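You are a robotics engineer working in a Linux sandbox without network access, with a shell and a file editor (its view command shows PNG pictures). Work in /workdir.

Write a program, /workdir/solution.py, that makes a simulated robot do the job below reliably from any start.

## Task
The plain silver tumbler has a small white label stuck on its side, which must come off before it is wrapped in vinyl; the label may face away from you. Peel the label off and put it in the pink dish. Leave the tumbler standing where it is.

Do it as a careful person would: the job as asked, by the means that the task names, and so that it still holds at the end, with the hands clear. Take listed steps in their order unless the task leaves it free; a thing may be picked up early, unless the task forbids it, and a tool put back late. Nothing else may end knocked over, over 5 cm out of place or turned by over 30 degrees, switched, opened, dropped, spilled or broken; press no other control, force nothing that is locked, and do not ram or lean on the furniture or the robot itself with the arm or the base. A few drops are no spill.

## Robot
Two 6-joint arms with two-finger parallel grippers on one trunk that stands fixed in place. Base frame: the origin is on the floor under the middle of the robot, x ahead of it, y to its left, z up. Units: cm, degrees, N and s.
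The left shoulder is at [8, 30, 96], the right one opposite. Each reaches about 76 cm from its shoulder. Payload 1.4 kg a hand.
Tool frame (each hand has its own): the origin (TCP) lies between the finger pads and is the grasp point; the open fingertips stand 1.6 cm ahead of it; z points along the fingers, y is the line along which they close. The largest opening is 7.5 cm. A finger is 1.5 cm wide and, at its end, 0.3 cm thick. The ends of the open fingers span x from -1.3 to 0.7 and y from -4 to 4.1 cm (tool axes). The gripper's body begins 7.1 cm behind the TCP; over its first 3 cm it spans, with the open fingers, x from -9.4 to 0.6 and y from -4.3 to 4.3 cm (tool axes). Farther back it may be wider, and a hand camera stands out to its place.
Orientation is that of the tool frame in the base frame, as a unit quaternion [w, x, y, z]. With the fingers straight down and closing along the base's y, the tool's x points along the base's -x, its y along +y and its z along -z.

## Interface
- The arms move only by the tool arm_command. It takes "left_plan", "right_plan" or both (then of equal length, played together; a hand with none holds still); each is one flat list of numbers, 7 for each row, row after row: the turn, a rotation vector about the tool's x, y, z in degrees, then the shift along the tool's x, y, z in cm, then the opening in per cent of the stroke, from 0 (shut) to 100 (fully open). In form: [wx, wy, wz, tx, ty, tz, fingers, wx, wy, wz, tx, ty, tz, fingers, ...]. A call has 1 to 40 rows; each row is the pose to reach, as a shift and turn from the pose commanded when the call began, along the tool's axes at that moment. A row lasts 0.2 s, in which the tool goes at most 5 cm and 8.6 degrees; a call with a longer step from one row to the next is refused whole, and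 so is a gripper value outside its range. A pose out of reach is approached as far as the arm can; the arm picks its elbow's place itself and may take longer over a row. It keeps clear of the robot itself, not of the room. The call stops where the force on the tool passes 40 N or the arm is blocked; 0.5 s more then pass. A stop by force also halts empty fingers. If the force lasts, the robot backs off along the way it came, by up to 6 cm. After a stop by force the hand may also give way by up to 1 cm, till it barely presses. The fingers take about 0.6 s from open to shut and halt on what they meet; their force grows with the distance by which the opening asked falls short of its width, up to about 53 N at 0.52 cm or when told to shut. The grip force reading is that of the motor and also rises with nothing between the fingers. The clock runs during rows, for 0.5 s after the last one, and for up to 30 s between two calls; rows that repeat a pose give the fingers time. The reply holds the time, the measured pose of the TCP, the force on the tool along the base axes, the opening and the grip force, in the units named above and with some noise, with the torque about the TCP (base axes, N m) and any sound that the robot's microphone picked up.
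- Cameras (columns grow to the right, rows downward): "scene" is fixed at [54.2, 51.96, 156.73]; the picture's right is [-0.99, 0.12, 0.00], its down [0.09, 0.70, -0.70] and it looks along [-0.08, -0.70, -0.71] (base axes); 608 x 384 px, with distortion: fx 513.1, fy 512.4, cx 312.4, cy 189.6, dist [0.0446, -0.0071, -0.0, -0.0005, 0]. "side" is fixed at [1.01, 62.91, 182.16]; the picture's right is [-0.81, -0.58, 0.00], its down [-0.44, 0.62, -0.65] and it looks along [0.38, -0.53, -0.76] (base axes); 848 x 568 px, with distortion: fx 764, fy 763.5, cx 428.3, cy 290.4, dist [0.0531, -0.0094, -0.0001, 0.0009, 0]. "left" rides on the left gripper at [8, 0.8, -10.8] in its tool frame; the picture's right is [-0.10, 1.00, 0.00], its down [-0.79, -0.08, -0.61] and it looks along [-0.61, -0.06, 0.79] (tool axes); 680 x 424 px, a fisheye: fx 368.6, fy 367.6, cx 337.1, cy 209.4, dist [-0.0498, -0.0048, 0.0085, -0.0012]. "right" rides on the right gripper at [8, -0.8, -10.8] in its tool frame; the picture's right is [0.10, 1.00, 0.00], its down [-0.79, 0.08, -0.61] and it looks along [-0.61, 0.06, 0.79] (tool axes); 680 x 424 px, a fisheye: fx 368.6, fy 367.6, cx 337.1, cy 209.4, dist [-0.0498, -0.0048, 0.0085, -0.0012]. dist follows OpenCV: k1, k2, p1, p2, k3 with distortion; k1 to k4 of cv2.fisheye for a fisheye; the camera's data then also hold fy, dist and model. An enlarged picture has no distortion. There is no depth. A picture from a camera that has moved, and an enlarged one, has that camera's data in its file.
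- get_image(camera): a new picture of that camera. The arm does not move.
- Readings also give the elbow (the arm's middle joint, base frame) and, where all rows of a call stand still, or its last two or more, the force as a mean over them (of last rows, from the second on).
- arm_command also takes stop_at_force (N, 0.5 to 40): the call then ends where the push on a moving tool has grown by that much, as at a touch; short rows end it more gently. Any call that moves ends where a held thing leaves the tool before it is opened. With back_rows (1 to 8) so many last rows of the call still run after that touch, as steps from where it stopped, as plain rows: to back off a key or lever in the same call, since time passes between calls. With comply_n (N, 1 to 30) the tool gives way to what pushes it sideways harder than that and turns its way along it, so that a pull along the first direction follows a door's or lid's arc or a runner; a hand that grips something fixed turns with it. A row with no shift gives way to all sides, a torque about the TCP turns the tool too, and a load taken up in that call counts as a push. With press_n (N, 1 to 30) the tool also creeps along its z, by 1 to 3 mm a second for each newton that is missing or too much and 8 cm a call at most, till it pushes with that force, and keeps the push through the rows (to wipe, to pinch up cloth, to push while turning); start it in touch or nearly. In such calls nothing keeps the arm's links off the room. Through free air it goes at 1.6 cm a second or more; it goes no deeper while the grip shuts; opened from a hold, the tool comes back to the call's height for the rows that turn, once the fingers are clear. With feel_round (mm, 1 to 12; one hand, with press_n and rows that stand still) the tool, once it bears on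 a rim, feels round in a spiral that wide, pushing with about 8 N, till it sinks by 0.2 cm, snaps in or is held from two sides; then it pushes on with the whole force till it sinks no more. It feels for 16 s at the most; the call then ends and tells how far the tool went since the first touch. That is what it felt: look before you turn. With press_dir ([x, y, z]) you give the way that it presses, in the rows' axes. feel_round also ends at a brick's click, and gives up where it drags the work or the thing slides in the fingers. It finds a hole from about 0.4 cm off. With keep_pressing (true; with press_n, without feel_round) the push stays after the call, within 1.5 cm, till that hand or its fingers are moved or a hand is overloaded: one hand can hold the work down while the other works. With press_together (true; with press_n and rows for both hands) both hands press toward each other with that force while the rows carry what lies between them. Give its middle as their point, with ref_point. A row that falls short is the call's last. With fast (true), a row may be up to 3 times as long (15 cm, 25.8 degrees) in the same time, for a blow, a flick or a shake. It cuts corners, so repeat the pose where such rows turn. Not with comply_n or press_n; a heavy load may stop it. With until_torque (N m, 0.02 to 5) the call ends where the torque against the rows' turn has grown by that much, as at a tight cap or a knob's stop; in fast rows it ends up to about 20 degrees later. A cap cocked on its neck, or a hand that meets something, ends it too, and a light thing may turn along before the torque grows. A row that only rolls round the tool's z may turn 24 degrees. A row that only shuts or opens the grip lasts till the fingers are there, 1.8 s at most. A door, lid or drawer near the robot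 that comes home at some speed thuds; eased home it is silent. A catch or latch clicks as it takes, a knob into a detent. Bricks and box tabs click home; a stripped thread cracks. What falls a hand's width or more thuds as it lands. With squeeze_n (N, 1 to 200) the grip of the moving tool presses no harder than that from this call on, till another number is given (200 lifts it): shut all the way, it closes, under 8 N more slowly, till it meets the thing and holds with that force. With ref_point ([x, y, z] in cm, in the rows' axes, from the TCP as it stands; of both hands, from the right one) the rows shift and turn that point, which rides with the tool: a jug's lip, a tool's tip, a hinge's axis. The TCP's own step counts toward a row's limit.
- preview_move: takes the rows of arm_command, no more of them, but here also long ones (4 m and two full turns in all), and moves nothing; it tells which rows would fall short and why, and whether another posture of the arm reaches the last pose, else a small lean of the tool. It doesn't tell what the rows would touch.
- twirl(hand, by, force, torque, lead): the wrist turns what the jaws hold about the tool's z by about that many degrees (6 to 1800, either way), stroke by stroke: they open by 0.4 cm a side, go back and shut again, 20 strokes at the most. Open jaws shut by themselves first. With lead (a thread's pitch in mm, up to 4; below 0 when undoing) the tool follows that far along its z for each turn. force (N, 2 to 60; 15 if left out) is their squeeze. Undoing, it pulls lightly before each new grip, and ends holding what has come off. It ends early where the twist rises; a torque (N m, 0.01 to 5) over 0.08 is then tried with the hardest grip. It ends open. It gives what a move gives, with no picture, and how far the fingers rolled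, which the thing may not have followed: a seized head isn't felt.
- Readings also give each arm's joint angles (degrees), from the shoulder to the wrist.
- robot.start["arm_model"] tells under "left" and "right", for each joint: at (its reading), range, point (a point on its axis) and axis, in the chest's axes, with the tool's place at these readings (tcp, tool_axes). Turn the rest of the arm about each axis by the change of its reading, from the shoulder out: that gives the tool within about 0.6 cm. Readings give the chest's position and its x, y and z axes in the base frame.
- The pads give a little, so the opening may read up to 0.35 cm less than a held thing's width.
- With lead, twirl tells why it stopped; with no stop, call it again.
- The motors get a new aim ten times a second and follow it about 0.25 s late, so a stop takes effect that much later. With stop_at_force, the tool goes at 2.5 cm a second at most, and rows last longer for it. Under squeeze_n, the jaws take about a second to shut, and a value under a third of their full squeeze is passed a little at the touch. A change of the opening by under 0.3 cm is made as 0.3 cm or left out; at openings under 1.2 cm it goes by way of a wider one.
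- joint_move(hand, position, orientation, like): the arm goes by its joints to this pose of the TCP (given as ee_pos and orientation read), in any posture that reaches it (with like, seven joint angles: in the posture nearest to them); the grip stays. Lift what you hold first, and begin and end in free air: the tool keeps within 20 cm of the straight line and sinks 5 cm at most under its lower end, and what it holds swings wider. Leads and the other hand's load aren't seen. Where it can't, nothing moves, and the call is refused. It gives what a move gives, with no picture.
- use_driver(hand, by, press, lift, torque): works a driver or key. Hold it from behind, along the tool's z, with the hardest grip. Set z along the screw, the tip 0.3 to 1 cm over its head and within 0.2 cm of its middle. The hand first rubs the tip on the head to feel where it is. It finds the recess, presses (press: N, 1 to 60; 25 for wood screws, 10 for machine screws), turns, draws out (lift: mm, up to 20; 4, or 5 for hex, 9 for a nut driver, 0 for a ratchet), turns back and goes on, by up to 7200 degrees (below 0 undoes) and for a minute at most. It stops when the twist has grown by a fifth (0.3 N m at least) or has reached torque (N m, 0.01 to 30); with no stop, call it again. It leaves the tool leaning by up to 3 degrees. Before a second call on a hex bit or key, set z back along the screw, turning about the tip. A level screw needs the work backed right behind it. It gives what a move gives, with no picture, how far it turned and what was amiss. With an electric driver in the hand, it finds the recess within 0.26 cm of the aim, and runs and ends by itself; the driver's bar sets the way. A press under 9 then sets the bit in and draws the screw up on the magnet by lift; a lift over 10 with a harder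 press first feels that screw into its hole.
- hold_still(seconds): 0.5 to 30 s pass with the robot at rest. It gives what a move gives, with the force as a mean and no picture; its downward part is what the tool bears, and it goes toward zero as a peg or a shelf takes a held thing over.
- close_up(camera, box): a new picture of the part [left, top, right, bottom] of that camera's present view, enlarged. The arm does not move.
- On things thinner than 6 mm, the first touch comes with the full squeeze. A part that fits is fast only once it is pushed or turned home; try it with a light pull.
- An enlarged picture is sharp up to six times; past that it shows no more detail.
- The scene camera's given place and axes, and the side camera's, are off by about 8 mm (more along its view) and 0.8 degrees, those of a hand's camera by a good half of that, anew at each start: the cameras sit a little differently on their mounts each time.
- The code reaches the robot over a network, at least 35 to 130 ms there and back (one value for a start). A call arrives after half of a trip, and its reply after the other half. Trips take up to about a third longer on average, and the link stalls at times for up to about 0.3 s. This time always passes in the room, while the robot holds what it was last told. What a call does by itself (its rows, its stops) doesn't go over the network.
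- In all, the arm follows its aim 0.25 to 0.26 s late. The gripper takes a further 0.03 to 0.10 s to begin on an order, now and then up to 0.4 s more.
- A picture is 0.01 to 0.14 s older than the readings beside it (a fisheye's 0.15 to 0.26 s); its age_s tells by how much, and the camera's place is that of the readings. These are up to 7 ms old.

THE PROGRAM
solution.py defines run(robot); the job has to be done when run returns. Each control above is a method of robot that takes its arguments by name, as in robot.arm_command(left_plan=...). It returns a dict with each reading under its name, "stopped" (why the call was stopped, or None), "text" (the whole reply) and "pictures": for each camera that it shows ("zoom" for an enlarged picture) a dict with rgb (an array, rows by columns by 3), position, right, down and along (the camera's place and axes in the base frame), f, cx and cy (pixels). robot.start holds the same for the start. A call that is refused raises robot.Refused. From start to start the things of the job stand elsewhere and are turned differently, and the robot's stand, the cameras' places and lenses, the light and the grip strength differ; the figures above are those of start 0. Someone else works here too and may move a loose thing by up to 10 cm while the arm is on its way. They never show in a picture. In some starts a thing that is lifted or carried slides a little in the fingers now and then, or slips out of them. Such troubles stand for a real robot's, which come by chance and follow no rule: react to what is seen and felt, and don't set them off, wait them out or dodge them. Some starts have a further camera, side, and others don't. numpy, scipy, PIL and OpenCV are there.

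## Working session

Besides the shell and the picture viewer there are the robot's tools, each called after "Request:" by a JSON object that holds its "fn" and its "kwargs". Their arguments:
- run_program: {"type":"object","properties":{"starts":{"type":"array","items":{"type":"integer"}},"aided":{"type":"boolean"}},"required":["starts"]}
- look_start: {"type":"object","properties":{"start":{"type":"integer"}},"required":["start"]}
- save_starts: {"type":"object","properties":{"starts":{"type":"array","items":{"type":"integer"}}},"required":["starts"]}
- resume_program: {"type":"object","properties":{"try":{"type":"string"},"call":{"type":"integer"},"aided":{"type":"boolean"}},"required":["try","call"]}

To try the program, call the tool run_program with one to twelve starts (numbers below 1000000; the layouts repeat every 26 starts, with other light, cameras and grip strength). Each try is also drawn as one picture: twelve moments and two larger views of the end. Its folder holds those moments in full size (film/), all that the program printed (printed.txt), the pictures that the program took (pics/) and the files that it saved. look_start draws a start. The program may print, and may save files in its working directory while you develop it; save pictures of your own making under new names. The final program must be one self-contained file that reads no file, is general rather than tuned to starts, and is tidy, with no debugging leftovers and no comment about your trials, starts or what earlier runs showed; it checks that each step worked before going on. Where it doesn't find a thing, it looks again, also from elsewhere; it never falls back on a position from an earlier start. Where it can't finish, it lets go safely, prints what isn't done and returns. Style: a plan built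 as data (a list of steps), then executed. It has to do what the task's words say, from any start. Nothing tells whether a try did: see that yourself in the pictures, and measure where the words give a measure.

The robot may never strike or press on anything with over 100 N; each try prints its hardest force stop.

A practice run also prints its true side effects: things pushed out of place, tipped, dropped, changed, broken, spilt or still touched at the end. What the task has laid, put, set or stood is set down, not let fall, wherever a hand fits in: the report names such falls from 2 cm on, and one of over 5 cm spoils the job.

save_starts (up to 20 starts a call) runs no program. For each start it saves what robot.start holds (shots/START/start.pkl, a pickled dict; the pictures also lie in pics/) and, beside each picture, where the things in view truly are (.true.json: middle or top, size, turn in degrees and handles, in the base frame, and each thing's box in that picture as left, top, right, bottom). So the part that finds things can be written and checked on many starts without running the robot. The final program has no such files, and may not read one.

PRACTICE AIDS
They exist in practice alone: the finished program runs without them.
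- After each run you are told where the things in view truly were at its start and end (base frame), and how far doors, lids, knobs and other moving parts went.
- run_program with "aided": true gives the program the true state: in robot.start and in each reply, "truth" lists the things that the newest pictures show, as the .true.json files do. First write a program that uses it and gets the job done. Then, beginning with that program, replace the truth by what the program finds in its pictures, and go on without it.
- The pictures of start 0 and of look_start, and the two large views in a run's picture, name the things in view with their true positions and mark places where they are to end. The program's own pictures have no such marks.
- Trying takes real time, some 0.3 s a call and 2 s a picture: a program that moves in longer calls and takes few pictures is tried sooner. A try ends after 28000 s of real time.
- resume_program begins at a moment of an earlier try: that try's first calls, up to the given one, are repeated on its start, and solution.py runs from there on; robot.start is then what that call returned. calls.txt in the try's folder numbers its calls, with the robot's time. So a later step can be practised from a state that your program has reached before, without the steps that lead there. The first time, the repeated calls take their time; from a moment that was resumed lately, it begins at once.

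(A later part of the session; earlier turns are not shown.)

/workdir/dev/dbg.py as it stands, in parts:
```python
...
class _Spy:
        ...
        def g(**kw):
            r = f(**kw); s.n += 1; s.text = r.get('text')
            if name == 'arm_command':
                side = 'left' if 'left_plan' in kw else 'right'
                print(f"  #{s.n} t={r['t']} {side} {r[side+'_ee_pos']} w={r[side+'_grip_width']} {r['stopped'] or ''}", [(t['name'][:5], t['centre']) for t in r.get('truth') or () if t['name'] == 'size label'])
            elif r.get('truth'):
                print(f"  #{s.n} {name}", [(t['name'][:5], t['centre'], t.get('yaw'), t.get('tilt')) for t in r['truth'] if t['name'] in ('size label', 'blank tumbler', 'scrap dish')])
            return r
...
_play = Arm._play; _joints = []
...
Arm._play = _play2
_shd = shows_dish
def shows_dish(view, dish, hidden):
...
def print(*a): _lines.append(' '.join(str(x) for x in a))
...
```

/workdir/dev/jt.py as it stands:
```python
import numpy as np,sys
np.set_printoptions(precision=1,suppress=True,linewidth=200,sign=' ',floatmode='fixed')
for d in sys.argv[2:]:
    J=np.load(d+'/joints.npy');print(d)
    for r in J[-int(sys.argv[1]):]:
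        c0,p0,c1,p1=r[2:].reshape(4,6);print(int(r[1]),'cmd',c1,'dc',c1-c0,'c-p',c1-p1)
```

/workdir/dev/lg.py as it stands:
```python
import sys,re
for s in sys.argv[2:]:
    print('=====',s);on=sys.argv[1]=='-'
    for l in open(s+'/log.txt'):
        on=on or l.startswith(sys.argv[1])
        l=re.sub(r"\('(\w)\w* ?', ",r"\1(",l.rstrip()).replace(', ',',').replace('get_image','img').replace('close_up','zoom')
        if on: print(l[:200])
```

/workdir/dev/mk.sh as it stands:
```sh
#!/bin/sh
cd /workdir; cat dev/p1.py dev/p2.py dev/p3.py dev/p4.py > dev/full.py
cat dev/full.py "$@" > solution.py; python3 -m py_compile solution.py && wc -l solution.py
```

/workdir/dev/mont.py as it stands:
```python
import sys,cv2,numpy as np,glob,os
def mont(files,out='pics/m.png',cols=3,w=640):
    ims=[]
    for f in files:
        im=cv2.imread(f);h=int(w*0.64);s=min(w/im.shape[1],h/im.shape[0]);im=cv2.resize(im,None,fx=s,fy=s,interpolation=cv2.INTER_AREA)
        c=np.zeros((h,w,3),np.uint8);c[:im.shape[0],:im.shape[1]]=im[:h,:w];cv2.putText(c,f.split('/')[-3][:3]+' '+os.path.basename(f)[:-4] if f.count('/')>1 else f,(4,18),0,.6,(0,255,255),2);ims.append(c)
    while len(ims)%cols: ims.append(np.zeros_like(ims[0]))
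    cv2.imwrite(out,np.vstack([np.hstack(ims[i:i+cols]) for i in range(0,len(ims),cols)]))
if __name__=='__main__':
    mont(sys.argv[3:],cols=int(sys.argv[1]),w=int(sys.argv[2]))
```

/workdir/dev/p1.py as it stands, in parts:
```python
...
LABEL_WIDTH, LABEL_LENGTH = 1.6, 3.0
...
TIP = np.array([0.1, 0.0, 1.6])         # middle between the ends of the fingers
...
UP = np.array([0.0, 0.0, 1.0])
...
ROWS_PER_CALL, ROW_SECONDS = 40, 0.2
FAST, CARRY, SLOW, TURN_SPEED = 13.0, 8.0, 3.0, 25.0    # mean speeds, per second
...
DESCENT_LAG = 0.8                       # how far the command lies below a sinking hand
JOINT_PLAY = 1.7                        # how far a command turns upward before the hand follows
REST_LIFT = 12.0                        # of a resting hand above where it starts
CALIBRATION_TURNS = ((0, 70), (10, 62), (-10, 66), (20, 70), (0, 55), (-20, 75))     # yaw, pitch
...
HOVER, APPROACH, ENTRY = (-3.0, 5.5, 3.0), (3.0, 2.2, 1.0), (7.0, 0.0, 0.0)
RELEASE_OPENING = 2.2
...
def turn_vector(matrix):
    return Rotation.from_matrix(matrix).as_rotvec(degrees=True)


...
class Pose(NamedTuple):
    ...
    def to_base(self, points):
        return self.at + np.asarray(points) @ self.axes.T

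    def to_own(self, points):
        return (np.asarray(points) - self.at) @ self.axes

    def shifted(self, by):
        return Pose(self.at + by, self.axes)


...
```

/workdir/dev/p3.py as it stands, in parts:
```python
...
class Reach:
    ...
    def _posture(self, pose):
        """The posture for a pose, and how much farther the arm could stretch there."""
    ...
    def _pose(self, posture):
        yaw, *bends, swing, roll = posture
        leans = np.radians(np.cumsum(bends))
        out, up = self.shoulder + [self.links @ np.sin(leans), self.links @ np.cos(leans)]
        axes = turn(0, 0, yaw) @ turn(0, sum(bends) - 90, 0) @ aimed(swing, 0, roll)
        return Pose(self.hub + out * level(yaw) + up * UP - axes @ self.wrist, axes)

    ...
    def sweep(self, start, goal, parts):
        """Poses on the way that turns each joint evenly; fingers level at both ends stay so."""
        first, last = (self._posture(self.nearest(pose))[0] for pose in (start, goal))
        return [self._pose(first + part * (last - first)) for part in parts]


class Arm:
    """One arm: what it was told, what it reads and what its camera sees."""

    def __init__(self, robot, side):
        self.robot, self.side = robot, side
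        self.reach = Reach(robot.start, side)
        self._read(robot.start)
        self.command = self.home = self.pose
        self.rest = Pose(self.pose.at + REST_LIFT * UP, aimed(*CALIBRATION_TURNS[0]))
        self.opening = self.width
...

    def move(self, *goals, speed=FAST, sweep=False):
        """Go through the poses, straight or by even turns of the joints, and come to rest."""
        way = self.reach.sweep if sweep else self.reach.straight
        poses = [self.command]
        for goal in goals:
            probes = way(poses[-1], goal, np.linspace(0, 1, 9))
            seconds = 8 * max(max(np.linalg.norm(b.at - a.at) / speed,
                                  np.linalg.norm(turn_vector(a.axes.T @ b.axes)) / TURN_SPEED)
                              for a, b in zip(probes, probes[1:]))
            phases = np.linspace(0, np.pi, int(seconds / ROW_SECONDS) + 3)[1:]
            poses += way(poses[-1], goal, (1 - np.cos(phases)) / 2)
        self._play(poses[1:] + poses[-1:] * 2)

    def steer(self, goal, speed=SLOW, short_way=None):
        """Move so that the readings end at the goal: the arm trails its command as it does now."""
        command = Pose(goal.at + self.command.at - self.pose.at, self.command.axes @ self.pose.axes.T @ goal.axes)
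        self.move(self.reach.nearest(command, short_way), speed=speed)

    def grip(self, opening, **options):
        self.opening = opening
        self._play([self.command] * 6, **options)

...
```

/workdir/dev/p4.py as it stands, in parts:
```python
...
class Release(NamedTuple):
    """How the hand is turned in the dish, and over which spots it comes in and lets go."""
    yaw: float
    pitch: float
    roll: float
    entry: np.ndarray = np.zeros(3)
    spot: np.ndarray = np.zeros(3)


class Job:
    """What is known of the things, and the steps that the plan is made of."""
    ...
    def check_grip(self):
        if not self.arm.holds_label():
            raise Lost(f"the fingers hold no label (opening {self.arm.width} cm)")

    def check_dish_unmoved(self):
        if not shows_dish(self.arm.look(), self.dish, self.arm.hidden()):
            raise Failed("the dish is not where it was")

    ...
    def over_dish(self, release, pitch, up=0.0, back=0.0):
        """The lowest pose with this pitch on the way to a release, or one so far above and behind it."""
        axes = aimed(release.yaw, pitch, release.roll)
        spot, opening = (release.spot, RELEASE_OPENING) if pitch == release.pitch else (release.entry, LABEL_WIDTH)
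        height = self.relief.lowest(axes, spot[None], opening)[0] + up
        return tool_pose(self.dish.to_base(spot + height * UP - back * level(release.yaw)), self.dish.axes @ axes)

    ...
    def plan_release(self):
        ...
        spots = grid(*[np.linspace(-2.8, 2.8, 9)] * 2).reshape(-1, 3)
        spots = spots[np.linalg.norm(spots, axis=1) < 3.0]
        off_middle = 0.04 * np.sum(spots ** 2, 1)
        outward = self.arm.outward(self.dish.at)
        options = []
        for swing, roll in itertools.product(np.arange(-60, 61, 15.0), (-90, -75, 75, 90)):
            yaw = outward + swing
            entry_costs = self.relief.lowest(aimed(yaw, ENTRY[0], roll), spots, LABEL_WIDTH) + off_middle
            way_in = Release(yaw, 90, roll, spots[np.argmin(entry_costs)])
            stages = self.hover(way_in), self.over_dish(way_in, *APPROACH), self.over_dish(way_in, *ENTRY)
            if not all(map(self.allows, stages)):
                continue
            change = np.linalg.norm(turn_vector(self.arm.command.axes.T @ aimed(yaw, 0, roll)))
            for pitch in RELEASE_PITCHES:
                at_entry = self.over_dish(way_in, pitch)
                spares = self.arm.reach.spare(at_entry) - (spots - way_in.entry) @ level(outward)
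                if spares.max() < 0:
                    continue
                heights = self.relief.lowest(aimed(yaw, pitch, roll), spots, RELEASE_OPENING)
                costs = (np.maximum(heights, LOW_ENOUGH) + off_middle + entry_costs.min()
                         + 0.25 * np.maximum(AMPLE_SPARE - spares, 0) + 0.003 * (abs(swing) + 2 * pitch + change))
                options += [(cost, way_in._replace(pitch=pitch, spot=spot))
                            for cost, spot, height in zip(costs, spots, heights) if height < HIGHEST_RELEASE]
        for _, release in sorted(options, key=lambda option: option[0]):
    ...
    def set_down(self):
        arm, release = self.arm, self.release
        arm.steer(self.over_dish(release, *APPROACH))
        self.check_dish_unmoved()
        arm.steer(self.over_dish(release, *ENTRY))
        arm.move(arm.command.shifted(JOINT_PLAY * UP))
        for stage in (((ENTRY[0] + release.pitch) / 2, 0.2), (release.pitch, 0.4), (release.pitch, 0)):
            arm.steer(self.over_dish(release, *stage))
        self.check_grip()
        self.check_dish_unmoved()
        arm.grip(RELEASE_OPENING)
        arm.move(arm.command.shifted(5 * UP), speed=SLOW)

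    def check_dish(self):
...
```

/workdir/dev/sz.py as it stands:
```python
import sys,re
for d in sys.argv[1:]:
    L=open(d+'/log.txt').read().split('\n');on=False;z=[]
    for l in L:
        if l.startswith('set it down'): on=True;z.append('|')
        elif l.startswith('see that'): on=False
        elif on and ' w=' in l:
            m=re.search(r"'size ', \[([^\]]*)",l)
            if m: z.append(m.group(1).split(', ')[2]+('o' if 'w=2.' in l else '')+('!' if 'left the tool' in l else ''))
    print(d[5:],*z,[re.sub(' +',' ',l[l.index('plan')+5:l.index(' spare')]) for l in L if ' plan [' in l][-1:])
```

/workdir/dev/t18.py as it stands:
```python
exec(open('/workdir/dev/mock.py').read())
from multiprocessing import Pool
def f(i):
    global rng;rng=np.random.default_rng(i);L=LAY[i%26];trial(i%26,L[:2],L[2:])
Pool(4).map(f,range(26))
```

```bash
cd /workdir && cat > dev/jt2.py <<'EOF'
import numpy as np,sys
np.set_printoptions(precision=2,suppress=True,linewidth=200,sign=' ',floatmode='fixed')
for d in sys.argv[1:]:
    J=np.load(d+'/joints.npy');c0,p0,c1,p1=J[:,2:].reshape(-1,4,6).transpose(1,0,2)
    dp=p1-p0;e=c1-p1
    print(d[5:],'L' if J[-1,0] else 'R','up',np.array([np.median(e[dp[:,j]>.7,j]) for j in range(6)]),'down',np.array([np.median(e[dp[:,j]<-.7,j]) for j in range(6)]))
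EOF
python3 dev/jt2.py runs/041_*; python3 dev/jt.py 26 runs/041_start47 | cut -c1-175 | cut -d']' -f2- | head -24
```

```text
041_start47 R up [ 0.23  0.70  0.38  0.20  0.22  0.37] down [-0.17 -0.91 -0.35 -0.46 -0.36 -0.32]
041_start50 L up [ 0.22  0.71  0.34  0.37  0.66  0.41] down [-0.31 -0.81 -0.46 -0.59 -0.27 -0.20]
041_start60 R up [ 0.18  0.80  0.52  0.57  0.22  0.35] down [-0.19 -0.98 -0.51 -0.39 -0.23 -0.37]
041_start66 R up [ 0.29  0.68  0.38  0.28  0.33  0.29] down [-0.20 -0.96 -0.17 -0.57 -0.31 -0.33]
runs/041_start47
 dc [ -0.3 -20.9  -0.5   1.9   0.4   0.3] c-p [-0.2 -1.0  0.1 -0.2  0.3  0.1]
 dc [ -1.3  -7.1   9.1  -9.6   5.3 -10.0] c-p [-0.3 -0.9  0.7 -0.6  0.6 -0.3]
 dc [ 17.2  31.6 -27.0 -21.9  -9.2 -76.1] c-p [ 0.2  0.4 -0.0 -0.2 -0.2 -0.3]
 dc [ 34.4  -4.0   4.9   1.6 -35.1 120.7] c-p [ 0.3 -0.7  0.2  0.1 -0.8  0.5]
 dc [ -4.0  17.2  11.4 -73.1  -7.4 -27.7] c-p [-0.2  0.6  0.3 -0.2 -0.4 -0.2]
 dc [-4.1  5.2 -8.8  4.4  3.8 -0.2] c-p [-0.2  0.6 -0.3  0.2  0.2 -0.0]
 dc [-1.4  2.6 -5.6  2.8  2.0 -0.2] c-p [-0.2  0.7 -0.3  0.3  0.4 -0.3]
 dc [-1.1  2.7 -4.8  2.1  1.3 -0.1] c-p [-0.1  0.8 -0.6  0.4  0.1 -0.1]
 dc [-0.9  2.7 -5.2  2.4  0.9 -0.1] c-p [-0.1  1.0 -0.8  0.5  0.2 -0.0]
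 dc [-1.0  3.3 -6.4  3.0  1.0 -0.1] c-p [-0.2  1.0 -0.5  0.2  0.1 -0.2]
 dc [ 0.0  0.0  0.0  0.0  0.0  0.0] c-p [-0.2  0.8 -0.2  0.1  0.2 -0.1]
 dc [ 1.9 -6.0 11.7 -5.6 -1.9  0.2] c-p [ 0.2 -1.2  0.7 -0.8 -0.2 -0.0]
 dc [ 4.4 -9.3 17.8 -8.2 -4.4  0.4] c-p [ 0.3 -1.0  0.7 -1.1 -0.5  0.0]
 dc [-55.0  10.5  15.9 -41.4  95.1  91.3] c-p [-0.2  0.4  0.4 -0.2  0.3  0.4]
 dc [  0.8  -0.8   0.9  13.3  -0.1 -25.7] c-p [ 0.2 -0.3  0.2  0.2 -0.3 -0.3]
 dc [ 1.6  1.3 -3.0  7.1 -2.3 -5.1] c-p [ 0.2  0.7 -0.7  1.1 -0.1 -0.6]
 dc [ 0.0 -3.0  0.8  2.3  0.0  0.0] c-p [ 0.2 -0.9 -0.1  0.5 -0.1 -0.4]
 dc [  2.5  -8.0 -10.3  48.0  -9.7 -20.8] c-p [ 0.3 -0.9 -0.3  0.0 -0.4 -0.3]
 dc [  6.0   9.8 -32.8  43.1 -16.8  -6.8] c-p [ 0.2  0.9 -0.8  0.8 -0.4 -0.3]
 dc [-0.0  2.1 -0.2  0.3  0.1 -0.2] c-p [ 0.2  0.8  0.4 -0.3 -0.2 -0.0]
 dc [ 0.0  0.0  0.0  0.0  0.0  0.0] c-p [ 0.2  0.7  0.3 -0.2 -0.2 -0.1]
 dc [ 0.0 -2.6 -6.7  9.3  0.0  0.0] c-p [ 0.1 -1.3  0.1 -0.1 -0.1 -0.1]
 dc [  15.6  -22.0   24.4  -17.2  -26.4 -125.7] c-p [ 0.2 -1.0  0.4 -0.5 -0.2 -0.3]
```

```bash
cd /workdir && cp dev/p3.py dev/p3_c.py && cp dev/p4.py dev/p4_c.py && cp dev/p1.py dev/p1_c.py && python3 - <<'EOF'
def sub(f,a,b):
    s=open(f).read();assert s.count(a)==1,(f,a,s.count(a));open(f,'w').write(s.replace(a,b))
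sub('dev/p1.py','''JOINT_PLAY = 1.7                        # how far a command turns upward before the hand follows
''','''JOINT_PLAY = np.array([0.2, 0.85, 0.45, 0.5, 0.3, 0.3])     # how far each joint trails its command
''')
sub('dev/p3.py','''        return [self._pose(first + part * (last - first)) for part in parts]
''','''        return [self._pose(first + part * (last - first)) for part in parts]

    def leading(self, command, poses):
        """Commands that lead the arm from the first pose through the others, ahead by its joints' play."""
        postures = [self._posture(pose)[0] for pose in poses]
        lead = self._posture(command)[0] - postures[0]
        commands = []
        for before, posture in zip(postures, postures[1:]):
            lead = np.clip(lead + 6 * (posture - before), -JOINT_PLAY, JOINT_PLAY)
            commands.append(self._pose(posture + lead))
        return commands
''')
sub('dev/p3.py','''    def move(self, *goals, speed=FAST, sweep=False):
        """Go through the poses, straight or by even turns of the joints, and come to rest."""
        way = self.reach.sweep if sweep else self.reach.straight
        poses = [self.command]
        for goal in goals:
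            probes = way(poses[-1], goal, np.linspace(0, 1, 9))
            seconds = 8 * max(max(np.linalg.norm(b.at - a.at) / speed,
                                  np.linalg.norm(turn_vector(a.axes.T @ b.axes)) / TURN_SPEED)
                              for a, b in zip(probes, probes[1:]))
            phases = np.linspace(0, np.pi, int(seconds / ROW_SECONDS) + 3)[1:]
            poses += way(poses[-1], goal, (1 - np.cos(phases)) / 2)
        self._play(poses[1:] + poses[-1:] * 2)
''','''    def move(self, *goals, speed=FAST, sweep=False):
        """Take the command through the poses, straight or by even turns of the joints."""
        self._play(paced(self.reach.sweep if sweep else self.reach.straight, self.command, goals, speed)[1:])

    def glide(self, *goals):
        """Take the readings through the poses, also where a joint turns back on the way."""
        self._play(self.reach.leading(self.command, paced(self.reach.straight, self.pose, goals, SLOW)))
''')
sub('dev/p3.py','''class Arm:
''','''def paced(way, start, goals, speed):
    """One pose for each row, from the start on a way through the goals, coming to rest at each."""
    poses = [start]
    for goal in goals:
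        probes = way(poses[-1], goal, np.linspace(0, 1, 9))
        seconds = 8 * max(max(np.linalg.norm(b.at - a.at) / speed,
                              np.linalg.norm(turn_vector(a.axes.T @ b.axes)) / TURN_SPEED)
                          for a, b in zip(probes, probes[1:]))
        phases = np.linspace(0, np.pi, int(seconds / ROW_SECONDS) + 3)[1:]
        poses += way(poses[-1], goal, (1 - np.cos(phases)) / 2)
    return poses + poses[-1:] * 2


class Arm:
''')
sub('dev/p4.py','''        spot, opening = (release.spot, RELEASE_OPENING) if pitch == release.pitch else (release.entry, LABEL_WIDTH)
        height = self.relief.lowest(axes, spot[None], opening)[0] + up
''','''        part = np.interp(pitch, (ENTRY[0], release.pitch), (0, 1))
        spot = release.entry + part * (release.spot - release.entry)
        height = self.relief.lowest(axes, spot[None], RELEASE_OPENING if part == 1 else LABEL_WIDTH)[0] + up
''')
sub('dev/p4.py','''            way_in = Release(yaw, 90, roll, spots[np.argmin(entry_costs)])
''','''            entry = spots[np.argmin(entry_costs)]
            way_in = Release(yaw, 90, roll, entry, entry)
''')
sub('dev/p4.py','''(spots - way_in.entry)''','''(spots - entry)''')
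sub('dev/p4.py','''    entry: np.ndarray = np.zeros(3)
    spot: np.ndarray = np.zeros(3)
''','''    entry: np.ndarray
    spot: np.ndarray
''')
sub('dev/p4.py','''        arm.steer(self.over_dish(release, *APPROACH))
        self.check_dish_unmoved()
        arm.steer(self.over_dish(release, *ENTRY))
        arm.move(arm.command.shifted(JOINT_PLAY * UP))
        for stage in (((ENTRY[0] + release.pitch) / 2, 0.2), (release.pitch, 0.4), (release.pitch, 0)):
            arm.steer(self.over_dish(release, *stage))
        self.check_grip()
        self.check_dish_unmoved()
        arm.grip(RELEASE_OPENING)
        arm.move(arm.command.shifted(5 * UP), speed=SLOW)
''','''        arm.glide(self.over_dish(release, *APPROACH))
        self.check_dish_unmoved()
        arm.glide(self.over_dish(release, *ENTRY))
        arm.glide(*(self.over_dish(release, pitch, 0.2) for pitch in np.linspace(ENTRY[0], release.pitch, 4)[1:]))
        lowest = self.over_dish(release, release.pitch)
        for _ in range(3):
            if abs((arm.pose.to_base(TIP) - lowest.to_base(TIP))[2]) > 0.3:
                arm.glide(lowest)
        self.check_grip()
        self.check_dish_unmoved()
        arm.grip(RELEASE_OPENING)
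        arm.glide(arm.pose.shifted(4 * UP))
''')
sub('dev/dbg.py','''_shd = shows_dish''','''_gl = Arm.glide
def _gl2(s, *g):
    _gl(s, *g); print('     glide miss', s.pose.to_base(TIP) - g[-1].to_base(TIP), turn_vector(g[-1].axes.T @ s.pose.axes))
Arm.glide = _gl2
_od = Job.check_dish_unmoved
def _od2(s):
    print('     tip', s.dish.to_own(s.arm.pose.to_base(TIP))); _od(s)
Job.check_dish_unmoved = _od2
_shd = shows_dish''')
EOF
dev/mk.sh dev/dbg.py; OMP_NUM_THREADS=1 timeout 400 python3 dev/t18.py | cut -c1-150 | sort -n | head -30
```

```text
1216 solution.py
0 [67. 10.] [52. -9.] Done t 73 room 6.3 pitch 4 drop [-1.5  0.4  3. ]  
1 [72.  5.] [ 67. -23.] Done t 66 room 6.3 pitch 4 drop [-0.5 -1.6  2.4]  
2 [72.  5.] [ 77. -13.] Done t 66 room 4.1 pitch 4 drop [ 0.4 -0.3  4.1]  
3 [72.  0.] [ 60. -24.] Done t 66 room 4.9 pitch 4 drop [-1.1 -0.9  3.1]  
4 [72. 10.] [ 77. -10.] Done t 73 room 3.8 pitch 5 drop [-1.9 -0.2  4.8]  
5 [72.  0.] [60. -6.] Done t 72 room 2.7 pitch 4 drop [1.4 0.9 3.1]  
6 [77. 10.] [64.  2.] Done t 65 room 2.9 pitch 4 drop [-0.2 -1.   3.1]  
7 [72. 10.] [60. -6.] Done t 67 room 6.3 pitch 4 drop [-1.6 -0.1  2.5]  
8 [72.  5.] [ 76. -17.] Done t 65 room 4.8 pitch 4 drop [-0.5  1.   3.7]  
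9 [72.  5.] [ 74. -15.] Done t 72 room 4.1 pitch 4 drop [-0.   1.7  3.7]  
10 [72.  5.] [58. -6.] Done t 75 room 3.3 pitch 4 drop [1.  0.9 2.8]  
11 [77.  0.] [59. -8.] Done t 73 room 2.9 pitch 4 drop [-0.4  0.4  3. ]  
12 [77.  5.] [ 61. -19.] Done t 67 room 6.2 pitch 5 drop [-1.   0.4  2.8]  
13 [77.  5.] [ 69. -19.] Done t 71 room 6.2 pitch 5 drop [-0.7  1.   3.5]  
14 [77.  5.] [ 80. -12.] Done t 75 room 4.7 pitch 5 drop [-2.2  0.3  4.6]  
15 [72. 10.] [65. -8.] Done t 66 room 4.8 pitch 5 drop [-0.4 -1.   3.2]  
16 [72.  5.] [65. -8.] Done t 67 room 5.9 pitch 4 drop [-0.4 -1.5  2.1]  
17 [67.  5.] [ 56. -11.] Done t 73 room 2.4 pitch 4 drop [1.3 1.4 3.3]  
18 [72.  5.] [ 72. -10.] Done t 72 room 4.4 pitch 4 drop [ 0.4 -0.5  4. ]  
19 [72. 10.] [54.  1.] Done t 68 room 1.9 pitch 6 drop [-1.5 -1.   2.8] ['seen 0.9'] 
20 [67.  5.] [ 69. -12.] Done t 66 room 4.5 pitch 4 drop [-0.3 -0.1  3. ]  
21 [72.  5.] [ 65. -19.] Done t 71 room 4.9 pitch 4 drop [-0.5 -0.4  2.6]  
22 [72.  0.] [ 63. -14.] Done t 71 room 5.5 pitch 4 drop [-1.5 -1.3  2.5]  
23 [77.  5.] [ 71. -24.] Done t 71 room 6.2 pitch 5 drop [0.6 2.1 3. ]  
24 [67. 10.] [63. -2.] Done t 72 room 2.9 pitch 4 drop [-0.2  1.2  3.1]  
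25 [67.  5.] [ 50. -13.] Done t 68 room 6.3 pitch 4 drop [-1.  -1.1  2.8]  
```

Request:
{"fn": "run_program", "kwargs": {"starts": [66,50,47,60,41,43], "aided": true}}

```text
start 66: the program ran to its end; ended at 84 s after 43 calls; force stops 0; side effects: none; picture: runs/042_start66/film.png
truly, at the start (base frame, cm): size label middle [73.3, 5.0, 95.0], turned -90.0 degrees; scrap dish middle [79.7, -12.1, 81.5], turned 161.0 degrees; vinyl wad middle [78.3, -11.6, 81.1], turned 161.0 degrees; blank tumbler middle [77.0, 5.0, 90.2], turned -180.0 degrees
truly, at the end (base frame, cm): size label middle [80.0, -12.9, 80.9], turned 179.0 degrees; scrap dish middle [80.0, -12.0, 81.5], turned 161.0 degrees; blank tumbler middle [77.1, 5.0, 90.2], turned -179.0 degrees
truly, parts that move: weeding pen button slides from 0 (shut) to 5 (open) mm: -0 at the start, -0 to -0 on the way, -0 at the end

start 50: the program ran to its end; ended at 76 s after 42 calls; force stops 0; side effects: none; picture: runs/042_start50/film.png
truly, at the start (base frame, cm): size label middle [63.3, 10.0, 95.0], turned -90.0 degrees; scrap dish middle [63.0, -2.2, 81.5], turned -20.0 degrees; blank tumbler middle [67.0, 10.0, 90.2], turned -180.0 degrees; vinyl wad middle [62.0, -1.8, 81.0], turned -20.0 degrees; vinyl squeegee middle [74.0, -40.1, 80.5], turned -82.0 degrees; vinyl wad middle [64.4, -2.7, 81.1], turned -20.0 degrees; resin ball middle [75.2, 47.9, 82.3], turned -90.0 degrees; tumbler cradle middle [79.5, -27.0, 82.1], turned -90.0 degrees; vinyl overhang middle [79.2, 20.1, 83.6], its own corners [[78.7, 20.2, 80.0], [78.7, 20.2, 80.0], [79.6, 19.9, 80.0], [79.6, 19.9, 80.0]], 39% lying open; paint brush middle [79.5, -48.0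, 80.4], turned -2.0 degrees
truly, at the end (base frame, cm): size label middle [62.7, -2.8, 80.8], turned 149.0 degrees; scrap dish middle [63.0, -2.2, 81.5], turned -20.0 degrees; blank tumbler middle [67.0, 10.0, 90.2], turned -180.0 degrees; vinyl wad middle [62.0, -1.8, 81.0], turned -20.0 degrees; vinyl squeegee middle [74.0, -40.1, 80.5], turned -82.0 degrees; vinyl wad middle [64.4, -2.7, 81.1], turned -20.0 degrees; tumbler cradle middle [79.5, -27.0, 82.1], turned -90.0 degrees; resin ball middle [75.2, 47.9, 82.3], turned -90.0 degrees; vinyl overhang middle [79.2, 20.1, 83.6], its own corners [[78.7, 20.2, 80.0], [78.7, 20.2, 80.0], [79.6, 19.9, 80.0], [79.6, 19.9, 80.0]], 39% lying open; paint brush middle [79.5, -48.0, 80.4], turned -2.0 degrees
truly, parts that move: weeding pen button slides from 0 (shut) to 5 (open) mm: -0 at the start, -0 to -0 on the way, -0 at the end

start 47: the program ran to its end; ended at 77 s after 42 calls; force stops 0; side effects: none; picture: runs/042_start47/film.png
truly, at the start (base frame, cm): size label middle [68.3, 5.0, 95.0], turned -90.0 degrees; scrap dish middle [64.6, -19.3, 81.5], turned -37.0 degrees; vinyl wad middle [63.8, -18.6, 81.0], turned -37.0 degrees; vinyl wad middle [65.8, -20.2, 81.1], turned -37.0 degrees; blank tumbler middle [72.0, 5.0, 90.2], turned -180.0 degrees; resin ball middle [80.2, 42.9, 82.3], turned -90.0 degrees; vinyl squeegee middle [79.0, -45.1, 80.5], turned -82.0 degrees
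truly, at the end (base frame, cm): size label middle [63.1, -20.4, 80.4], turned -126.0 degrees; scrap dish middle [64.6, -19.3, 81.5], turned -37.0 degrees; vinyl wad middle [63.8, -18.6, 81.0], turned -37.0 degrees; vinyl wad middle [65.8, -20.2, 81.1], turned -37.0 degrees; blank tumbler middle [72.0, 5.0, 90.2], turned -180.0 degrees; resin ball middle [80.2, 42.9, 82.3], turned -90.0 degrees

start 60: the program ran to its end; ended at 73 s after 42 calls; force stops 0; side effects: size label was let fall 3 cm into its place; picture: runs/042_start60/film.png
truly, at the start (base frame, cm): size label middle [68.3, 5.0, 95.0], turned -90.0 degrees; scrap dish middle [76.2, -17.0, 81.5], turned -119.0 degrees; vinyl wad middle [75.5, -18.3, 81.1], turned -119.0 degrees; vinyl wad middle [76.8, -16.1, 81.0], turned -119.0 degrees; blank tumbler middle [72.0, 5.0, 90.2], turned -180.0 degrees; resin ball middle [80.2, 42.9, 82.3], turned -90.0 degrees; vinyl squeegee middle [79.0, -45.1, 80.5], turned -82.0 degrees
truly, at the end (base frame, cm): size label middle [77.8, -18.2, 80.4], turned 17.0 degrees; scrap dish middle [76.3, -17.0, 81.5], turned -119.0 degrees; blank tumbler middle [72.1, 5.0, 90.2], turned 180.0 degrees; vinyl wad middle [75.6, -18.3, 81.1], turned -119.0 degrees; resin ball middle [80.2, 42.9, 82.3], turned -90.0 degrees; vinyl wad middle [76.9, -16.1, 81.0], turned -119.0 degrees
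truly, parts that move: weeding pen button slides from 0 (shut) to 5 (open) mm: -0 at the start, -0 to -0 on the way, -0 at the end

start 41: the program ran to its end; ended at 214 s after 103 calls; force stops 0; side effects: scrap dish was pushed out of place; size label was let fall 5 cm into its place; picture: runs/042_start41/film.png
truly, at the start (base frame, cm): size label middle [68.3, 10.0, 95.0], turned -90.0 degrees; scrap dish middle [65.1, -7.5, 81.5], turned -147.0 degrees; vinyl wad middle [63.9, -8.3, 81.1], turned -147.0 degrees; vinyl wad middle [66.1, -7.0, 81.0], turned -147.0 degrees; blank tumbler middle [72.0, 10.0, 90.2], turned -180.0 degrees; vinyl squeegee middle [79.0, -40.1, 80.5], turned -82.0 degrees
truly, at the end (base frame, cm): size label middle [71.5, 26.4, 80.0], turned -3.0 degrees; scrap dish middle [60.6, -4.7, 81.5], turned -144.0 degrees; vinyl wad middle [58.1, -5.3, 81.1], turned -119.0 degrees; blank tumbler middle [72.0, 10.0, 90.2], turned 180.0 degrees; vinyl wad middle [59.7, -2.2, 81.0], turned -142.0 degrees
truly, parts that move: weeding pen button slides from 0 (shut) to 5 (open) mm: -0 at the start, -0 to -0 on the way, -0 at the end
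  trouble: the dish is not where it was
  trouble: the dish is not where it was
  trouble: the dish is not where it was
  trouble: the dish is not where it was
Not done: set it down in the dish; see that it lies in the dish; take the hand away; see that the tumbler stan

start 43: the program ran to its end; ended at 77 s after 42 calls; force stops 0; side effects: none; picture: runs/042_start43/film.png
truly, at the start (base frame, cm): size label middle [63.3, 5.0, 95.0], turned -90.0 degrees; scrap dish middle [56.1, -10.8, 81.5], turned -122.0 degrees; vinyl wad middle [55.3, -12.1, 81.1], turned -122.0 degrees; vinyl wad middle [56.7, -9.9, 81.0], turned -122.0 degrees; blank tumbler middle [67.0, 5.0, 90.2], turned -180.0 degrees; resin ball middle [75.2, 42.9, 82.3], turned -90.0 degrees; vinyl squeegee middle [74.0, -45.1, 80.5], turned -82.0 degrees; tumbler cradle middle [79.5, -32.0, 82.1], turned -90.0 degrees; vinyl overhang middle [79.2, 15.1, 83.6], its own corners [[78.7, 15.2, 80.0], [78.7, 15.2, 80.0], [79.6, 14.9, 80.0], [79.6, 14.9, 80.0]], 39% lying open; eye bolt middle [80.0, 43.4, 80.8], turned 100.0 degrees
truly, at the end (base frame, cm): size label middle [55.8, -9.7, 81.2], turned -42.0 degrees; scrap dish middle [56.1, -10.8, 81.5], turned -122.0 degrees; vinyl wad middle [55.3, -12.1, 81.1], turned -122.0 degrees; vinyl wad middle [56.7, -9.9, 81.0], turned -122.0 degrees; vinyl squeegee middle [74.0, -45.1, 80.5], turned -82.0 degrees; blank tumbler middle [67.0, 5.0, 90.2], turned 179.0 degrees; tumbler cradle middle [79.5, -32.0, 82.1], turned -90.0 degrees; resin ball middle [75.2, 42.9, 82.3], turned -90.0 degrees
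truly, parts that move: weeding pen button slides from 0 (shut) to 5 (open) mm: -0 at the start, -0 to -0 on the way, -0 at the end
```

```bash
cd /workdir && python3 dev/sz.py runs/042_*; for d in runs/042_*; do echo $d; grep -E 'glide|     tip' $d/log.txt | sed 's/     //; s/glide miss//; s/  */ /g' | tr '\n' ';'; echo; done
```

```text
042_start41 | 86.8 84.4 82.9 82.3 82.3 82.2 83.7 106.5 109.3 109.3 96.4 93.5 | 86.9 84.3 81.9 81.8 81.8 81.8 83.7 109.2 109.2 97.4 94.9 | 86.8 84.3 82.2 82.2 82.2 82.2 83.7 109.3 109.3 98.4 95.7 | 86.9 84.2 82.3 82.2 82.2 82.2 83.0 91.6 92.7 84.6 80.0o 80.0o 80.0o 80.0o ['[-2.1 2.1] [-0.7 0.7] [-47. 45. 75.]']
042_start43 | 87.5 84.9 82.4 81.2o 81.2o ['[-2.1 0.7] [-0.7 0.7] [-40. 54. -75.]']
042_start47 | 87.1 84.6 82.6 80.4o 80.4o ['[-2.1 -2.1] [-0.7 -0.7] [41. 54. 75.]']
042_start50 | 87.4 84.7 82.7 80.8o 80.8o ['[-2.1 0.7] [-0.7 1.4] [-31. 51. 75.]']
042_start60 | 87.2 84.9 83.8 80.4o 80.4o ['[-2.8 0. ] [0. 0.] [ 26. 36. -75.]']
042_start66 | 87.0 84.3 83.8 80.9o 80.9o ['[-2.8 0. ] [-2.1 0. ] [-1. 27. 90.]']
runs/042_start41
 [-0.17 -0.01 -0.31] [-0.45 0.1 -0.06];tip [-3.2 0.97 7.4 ]; [-0.05 -0.03 -0.07] [ 0.19 -0.06 -0.1 ]; [ 0.34 -0.22 0.64] [ 0.77 -0.1 -0.15]; [ 0.19 -0.16 0.46] [ 1.07 -0.09 -0.14]; [ 0.23 -0.18 0.41] [ 0.84 0.01 -0.27]; [ 0.16 -0.09 0.35] [ 0.72 -0.01 -0.19];tip [0.14 0.61 3.48]; [-0.19 -0.09 -0.16] [ 0.24 -0.22 -0.09];tip [-2.95 2.74 7.48]; [-0.03 0.05 -0.11] [ 0.07 -0.21 0.15]; [ 0.42 -0.2 0.73] [-1.1 -0.06 0.41]; [ 0.53 -0.21 0.8 ] [-1.69 0.22 0.62]; [ 0.54 -0.24 0.8 ] [-1.72 0.26 0.47]; [ 0.65 -0.04 0.8 ] [-1.66 0.24 0.24];tip [-0.12 0.68 3.42]; [-0.07 0.04 -0.2 ] [ 0.34 -0.04 0.24];tip [-2.83 2.87 7.45]; [-0.06 0.01 -0.05] [-0.06 -0.02 0.18]; [ 0.56 -0.31 1. ] [-1.69 -0.01 0.59]; [ 0.6 -0.39 1.16] [-2.01 -0.16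 0.52]; [ 0.65 -0.4 1.12] [-2.3 -0.2 0.59]; [ 0.62 -0.43 1.14] [-2.14 -0.17 0.37];tip [-0.18 0.29 3.76]; [-0.06 -0.07 -0.13] [-0.06 -0.03 0.22];tip [-2.83 2.76 7.53]; [-0.11 -0.01 -0.07] [ 0.19 -0.09 -0.11]; [ 0.35 -0.13 0.77] [-1.18 -0.03 0.26]; [ 0.26 -0.25 0.96] [-1.14 -0.04 0.31]; [ 0.44 -0.05 0.95] [-1.12 -0.09 0.12]; [ 0.32 -0.23 0.88] [-1.32 0.01 0.29];tip [-0.45 0.48 3.68];
runs/042_start43
 [-0. -0.06 -0.13] [-0.27 -0.02 -0.28];tip [-2.87 1.28 7.66]; [-0.15 -0.13 -0.07] [ 0.14 0.3 -0.08]; [-0.11 0.01 -0.14] [-0.13 0.03 0.12];tip [-0.82 0.71 2.3 ]; [-0.09 0.04 -0.21] [-0.24 -0.05 0.07];
runs/042_start47
 [-0.11 -0.05 -0.24] [0.27 0.15 0.19];tip [-2.98 -2.81 7.42]; [-0.11 -0.03 -0.27] [0.16 0.22 0.26]; [-0.14 0.07 -0.11] [-0.03 0.1 -0.02];tip [-0.85 -0.63 2.31]; [-0.03 0.03 -0.23] [0.33 0.27 0.02];
runs/042_start50
 [-0.08 -0.02 -0.21] [ 0.27 -0.16 0.16];tip [-3.04 1.19 7.57]; [-0.04 0.14 -0.31] [ 0.35 0.06 -0.15]; [-0.16 0. -0.08] [ 0.12 -0.1 0.15];tip [-0.86 1.41 2.72]; [ 0.03 0.04 -0.04] [ 0.15 -0.02 -0.02];
runs/042_start60
 [-0.09 0.17 -0.34] [-0.36 -0.1 0.08];tip [-3.81 -0.25 7.32]; [-0.04 0.09 -0.09] [ 0.04 -0.09 -0.04]; [ 0.01 0.12 -0.01] [-0.22 -0.06 -0.06];tip [0.01 0.12 3.44]; [-0.06 -0. -0.64] [-0.6 0.09 0.14];
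runs/042_start66
 [ 0.06 0.04 -0.13] [0.31 0.2 0.02];tip [-3.74 0.06 7.55]; [ 0.03 0.05 -0.12] [-0.01 0.21 -0.02]; [-0.07 0. 0.03] [-0.09 0.07 0.14];tip [-2.17 0. 4.56]; [-0.04 -0.08 -0.59] [ 0.47 -0.11 0.03];
```

```bash
cd /workdir && python3 dev/lg.py 'carry' runs/042_start41 | cut -c1-175 | grep -v 'glide' | head -48; python3 dev/mont.py 3 500 runs/042_start41/pics/029_left.png runs/042_start41/pics/031_left.png runs/042_start41/pics/037_left.png runs/042_start66/pics/029_right.png runs/042_start66/pics/031_right.png runs/042_start66/pics/034_right.png; ls runs/042_start41/pics/*.png | wc -l
```

```text
===== runs/042_start41
carry it to the dish
  #28 t=52.5 left [59.07,-4.23,90.91] w=1.58  [s([58.6,-4.2,93.0])]
  #29 img [s([58.6,-4.2,93.0],170.0,94),s([65.1,-7.5,81.5],-147.0,0),b([72.0,10.0,90.2],180.0,0)]
     dish [66.67 -7.38 77.04] tilt [0.4  3.38] tip [-6.9   2.7  13.45] pitch -3 low 7.33 plan [-2.1  0.7] [0.  0.7] [-17.  39. -75.] spare 6.9
set it down in the dish
  #30 t=56.3 left [62.42,-5.9,84.84] w=1.58  [s([61.9,-6.2,86.8])]
     tip [-3.2   0.97  7.4 ]
  #31 img [s([61.9,-6.2,86.8],-97.0,88),s([65.1,-7.5,81.5],-147.0,0),b([72.0,10.0,90.2],180.0,0)]
     shows 32 of 32
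  #32 t=58.6 left [63.36,-6.19,82.59] w=1.58  [s([62.9,-6.5,84.4])]
  #33 t=62.1 left [66.11,-6.47,82.07] w=1.58  [s([66.0,-7.1,82.9])]
  #34 t=63.7 left [65.94,-6.41,81.69] w=1.58  [s([65.7,-7.0,82.3])]
  #35 t=65.1 left [65.99,-6.43,81.64] w=1.58  [s([65.7,-6.9,82.3])]
  #36 t=66.5 left [65.92,-6.34,81.59] w=1.58  [s([65.7,-6.9,82.2])]
     tip [0.14 0.61 3.48]
  #37 img [s([65.7,-6.9,82.2],-40.0,53),s([66.0,-7.8,81.6],-148.0,3),b([72.0,10.0,90.2],180.0,0)]
     shows 7 of 22
  trouble: the dish is not where it was
  #38 t=69.7 left [65.0,-5.76,83.31] w=1.58  [s([64.7,-6.3,83.7])]
carry it to the dish
  #39 t=78.3 left [54.82,20.96,104.15] w=1.58  [s([54.0,20.2,106.5])]
  #40 t=80.9 left [52.63,22.39,106.87] w=1.58  [s([51.5,21.6,109.3])]
  #41 img [s([51.5,21.6,109.3],-12.0,97),s([61.5,-5.0,81.5],-147.0,0),b([72.0,10.0,90.2],180.0,0)]
  #42 t=84.8 right [39.86,-30.18,104.85] w=7.49  [s([51.5,21.6,109.3])]
  #43 img [s([51.5,21.6,109.3],-12.0,97),s([61.5,-5.0,81.5],-147.0,0),b([72.0,10.0,90.2],180.0,0)]
  #44 img [s([51.5,21.6,109.3],-12.0,97),s([61.5,-5.0,81.5],-147.0,0),b([72.0,10.0,90.2],180.0,0)]
  #45 img [s([51.5,21.6,109.3],-12.0,97),s([61.5,-5.0,81.5],-147.0,0),b([72.0,10.0,90.2],180.0,0)]
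  #46 t=90.9 left [55.99,1.57,93.94] w=1.58  [s([54.8,0.9,96.4])]
  #47 img [s([54.8,0.9,96.4],-26.0,97),s([61.5,-5.0,81.5],-147.0,0),b([72.0,10.0,90.2],180.0,0)]
     dish [62.46 -5.46 76.45] tilt [1.11 4.67] tip [-6.7   6.27 16.95] pitch -6 low 9.11 plan [-2.1  2.1] [-0.7  0.7] [-46.  54.  75.] spare 3.5
  #48 t=93.5 left [58.25,-0.04,91.12] w=1.58  [s([57.2,-0.7,93.5])]
  #49 img [s([57.2,-0.7,93.5],-37.0,94),s([61.5,-5.0,81.5],-147.0,0),b([72.0,10.0,90.2],180.0,0)]
     dish [62.46 -5.5  76.74] tilt [1.48 4.8 ] tip [-4.23  4.73 13.94] pitch -4 low 7.85 plan [-2.1  2.1] [-0.7  0.7] [-47.  48.  75.] spare 5.8
set it down in the dish
  #50 t=97.1 left [59.01,-1.86,84.75] w=1.58  [s([58.3,-2.7,86.9])]
     tip [-2.95  2.74  7.48]
  #51 img [s([58.3,-2.7,86.9],-150.0,88),s([61.5,-5.0,81.5],-147.0,0),b([72.0,10.0,90.2],180.0,0)]
     shows 36 of 36
  #52 t=99.4 left [59.64,-2.39,82.21] w=1.58  [s([59.0,-3.2,84.3])]
  #53 t=102.9 left [61.71,-4.39,81.57] w=1.58  [s([61.7,-5.4,81.9])]
  #54 t=104.5 left [61.79,-4.4,81.43] w=1.56  [s([61.8,-5.4,81.8])]
  #55 t=106.1 left [61.8,-4.43,81.43] w=1.56  [s([61.8,-5.4,81.8])]
  #56 t=107.7 left [61.91,-4.23,81.43] w=1.56  [s([61.8,-5.5,81.8])]
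     tip [-0.12  0.68  3.42]
  #57 img [s([61.8,-5.5,81.8],153.0,45),s([62.4,-5.8,81.5],-146.0,0),b([72.0,10.0,90.2],180.0,0)]
     shows 13 of 20
  trouble: the dish is not where it was
45[ WARN:0@0.012] global loadsave.cpp:275 findDecoder imread_('runs/042_start41/pics/029_left.png'): can't open/read file: check file path/integrity
Traceback (most recent call last):
  File "/workdir/dev/mont.py", line 10, in <module>
    mont(sys.argv[3:],cols=int(sys.argv[1]),w=int(sys.argv[2]))
    ~~~~^^^^^^^^^^^^^^^^^^^^^^^^^^^^^^^^^^^^^^^^^^^^^^^^^^^^^^^
  File "/workdir/dev/mont.py", line 5, in mont
    im=cv2.imread(f);h=int(w*0.64);s=min(w/im.shape[1],h/im.shape[0]);im=cv2.resize(im,None,fx=s,fy=s,interpolation=cv2.INTER_AREA)
                                           ^^^^^^^^
AttributeError: 'NoneType' object has no attribute 'shape'
```

View /workdir/pics/m.png

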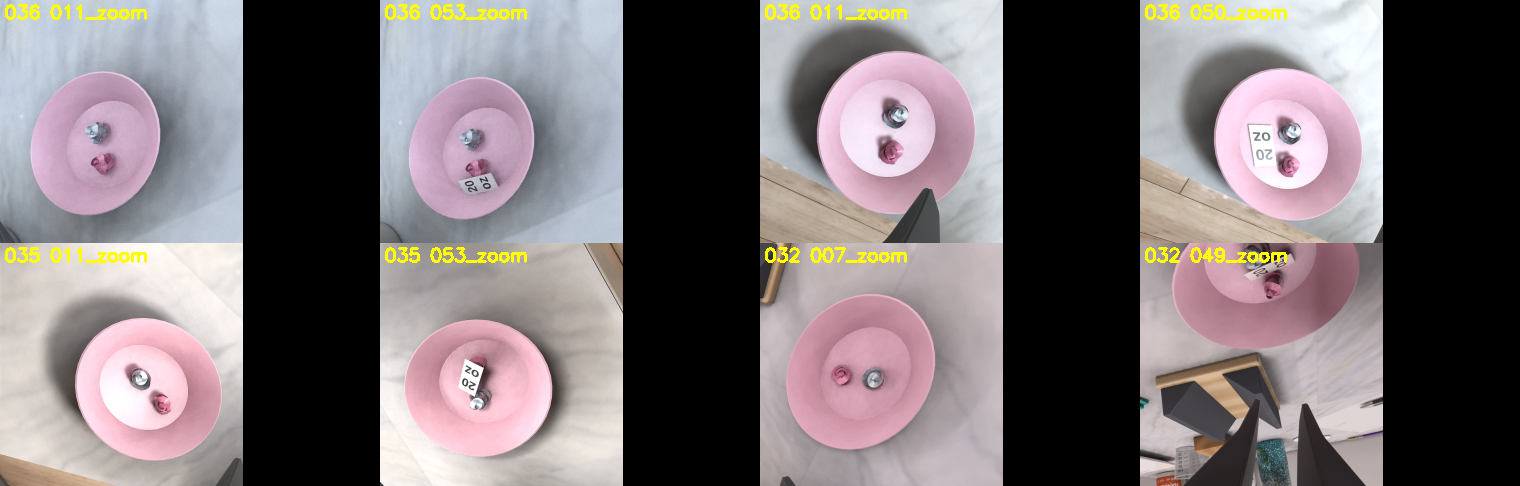

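```bash
cd /workdir && ls runs/042_start41/pics/*.png | xargs -n1 basename | tr '\n' ' '; ls runs/042_start66/pics/*.png | xargs -n1 basename | tr '\n' ' '; python3 dev/sz.py runs/042_start41 >/dev/null; A=($(ls runs/042_start41/pics/*left.png)); B=($(ls runs/042_start66/pics/*right.png)); python3 dev/mont.py 3 500 ${A[@]:2:3} ${B[@]:2:3}
```

```text
000_left.png 000_right.png 000_scene.png 000_side.png 001_scene.png 002_side.png 004_zoom.png 007_zoom.png 010_left.png 011_zoom.png 014_zoom.png 015_zoom.png 017_zoom.png 020_zoom.png 022_zoom.png 024_zoom.png 027_zoom.png 029_zoom.png 037_left.png 039_left.png 047_left.png 053_left.png 056_right.png 057_scene.png 058_side.png 061_left.png 063_left.png 066_left.png 073_left.png 078_left.png 080_right.png 081_scene.png 082_side.png 084_left.png 087_left.png 089_left.png 096_left.png 100_left.png 103_right.png 104_scene.png 105_side.png 107_left.png 109_left.png 112_left.png 119_left.png 000_left.png 000_right.png 000_scene.png 000_side.png 001_scene.png 002_side.png 004_zoom.png 007_zoom.png 010_right.png 011_zoom.png 014_zoom.png 015_zoom.png 017_zoom.png 020_zoom.png 022_zoom.png 024_zoom.png 027_zoom.png 029_zoom.png 037_right.png 039_right.png 043_right.png 050_right.png 051_zoom.png 054_scene.png 055_side.png 
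```

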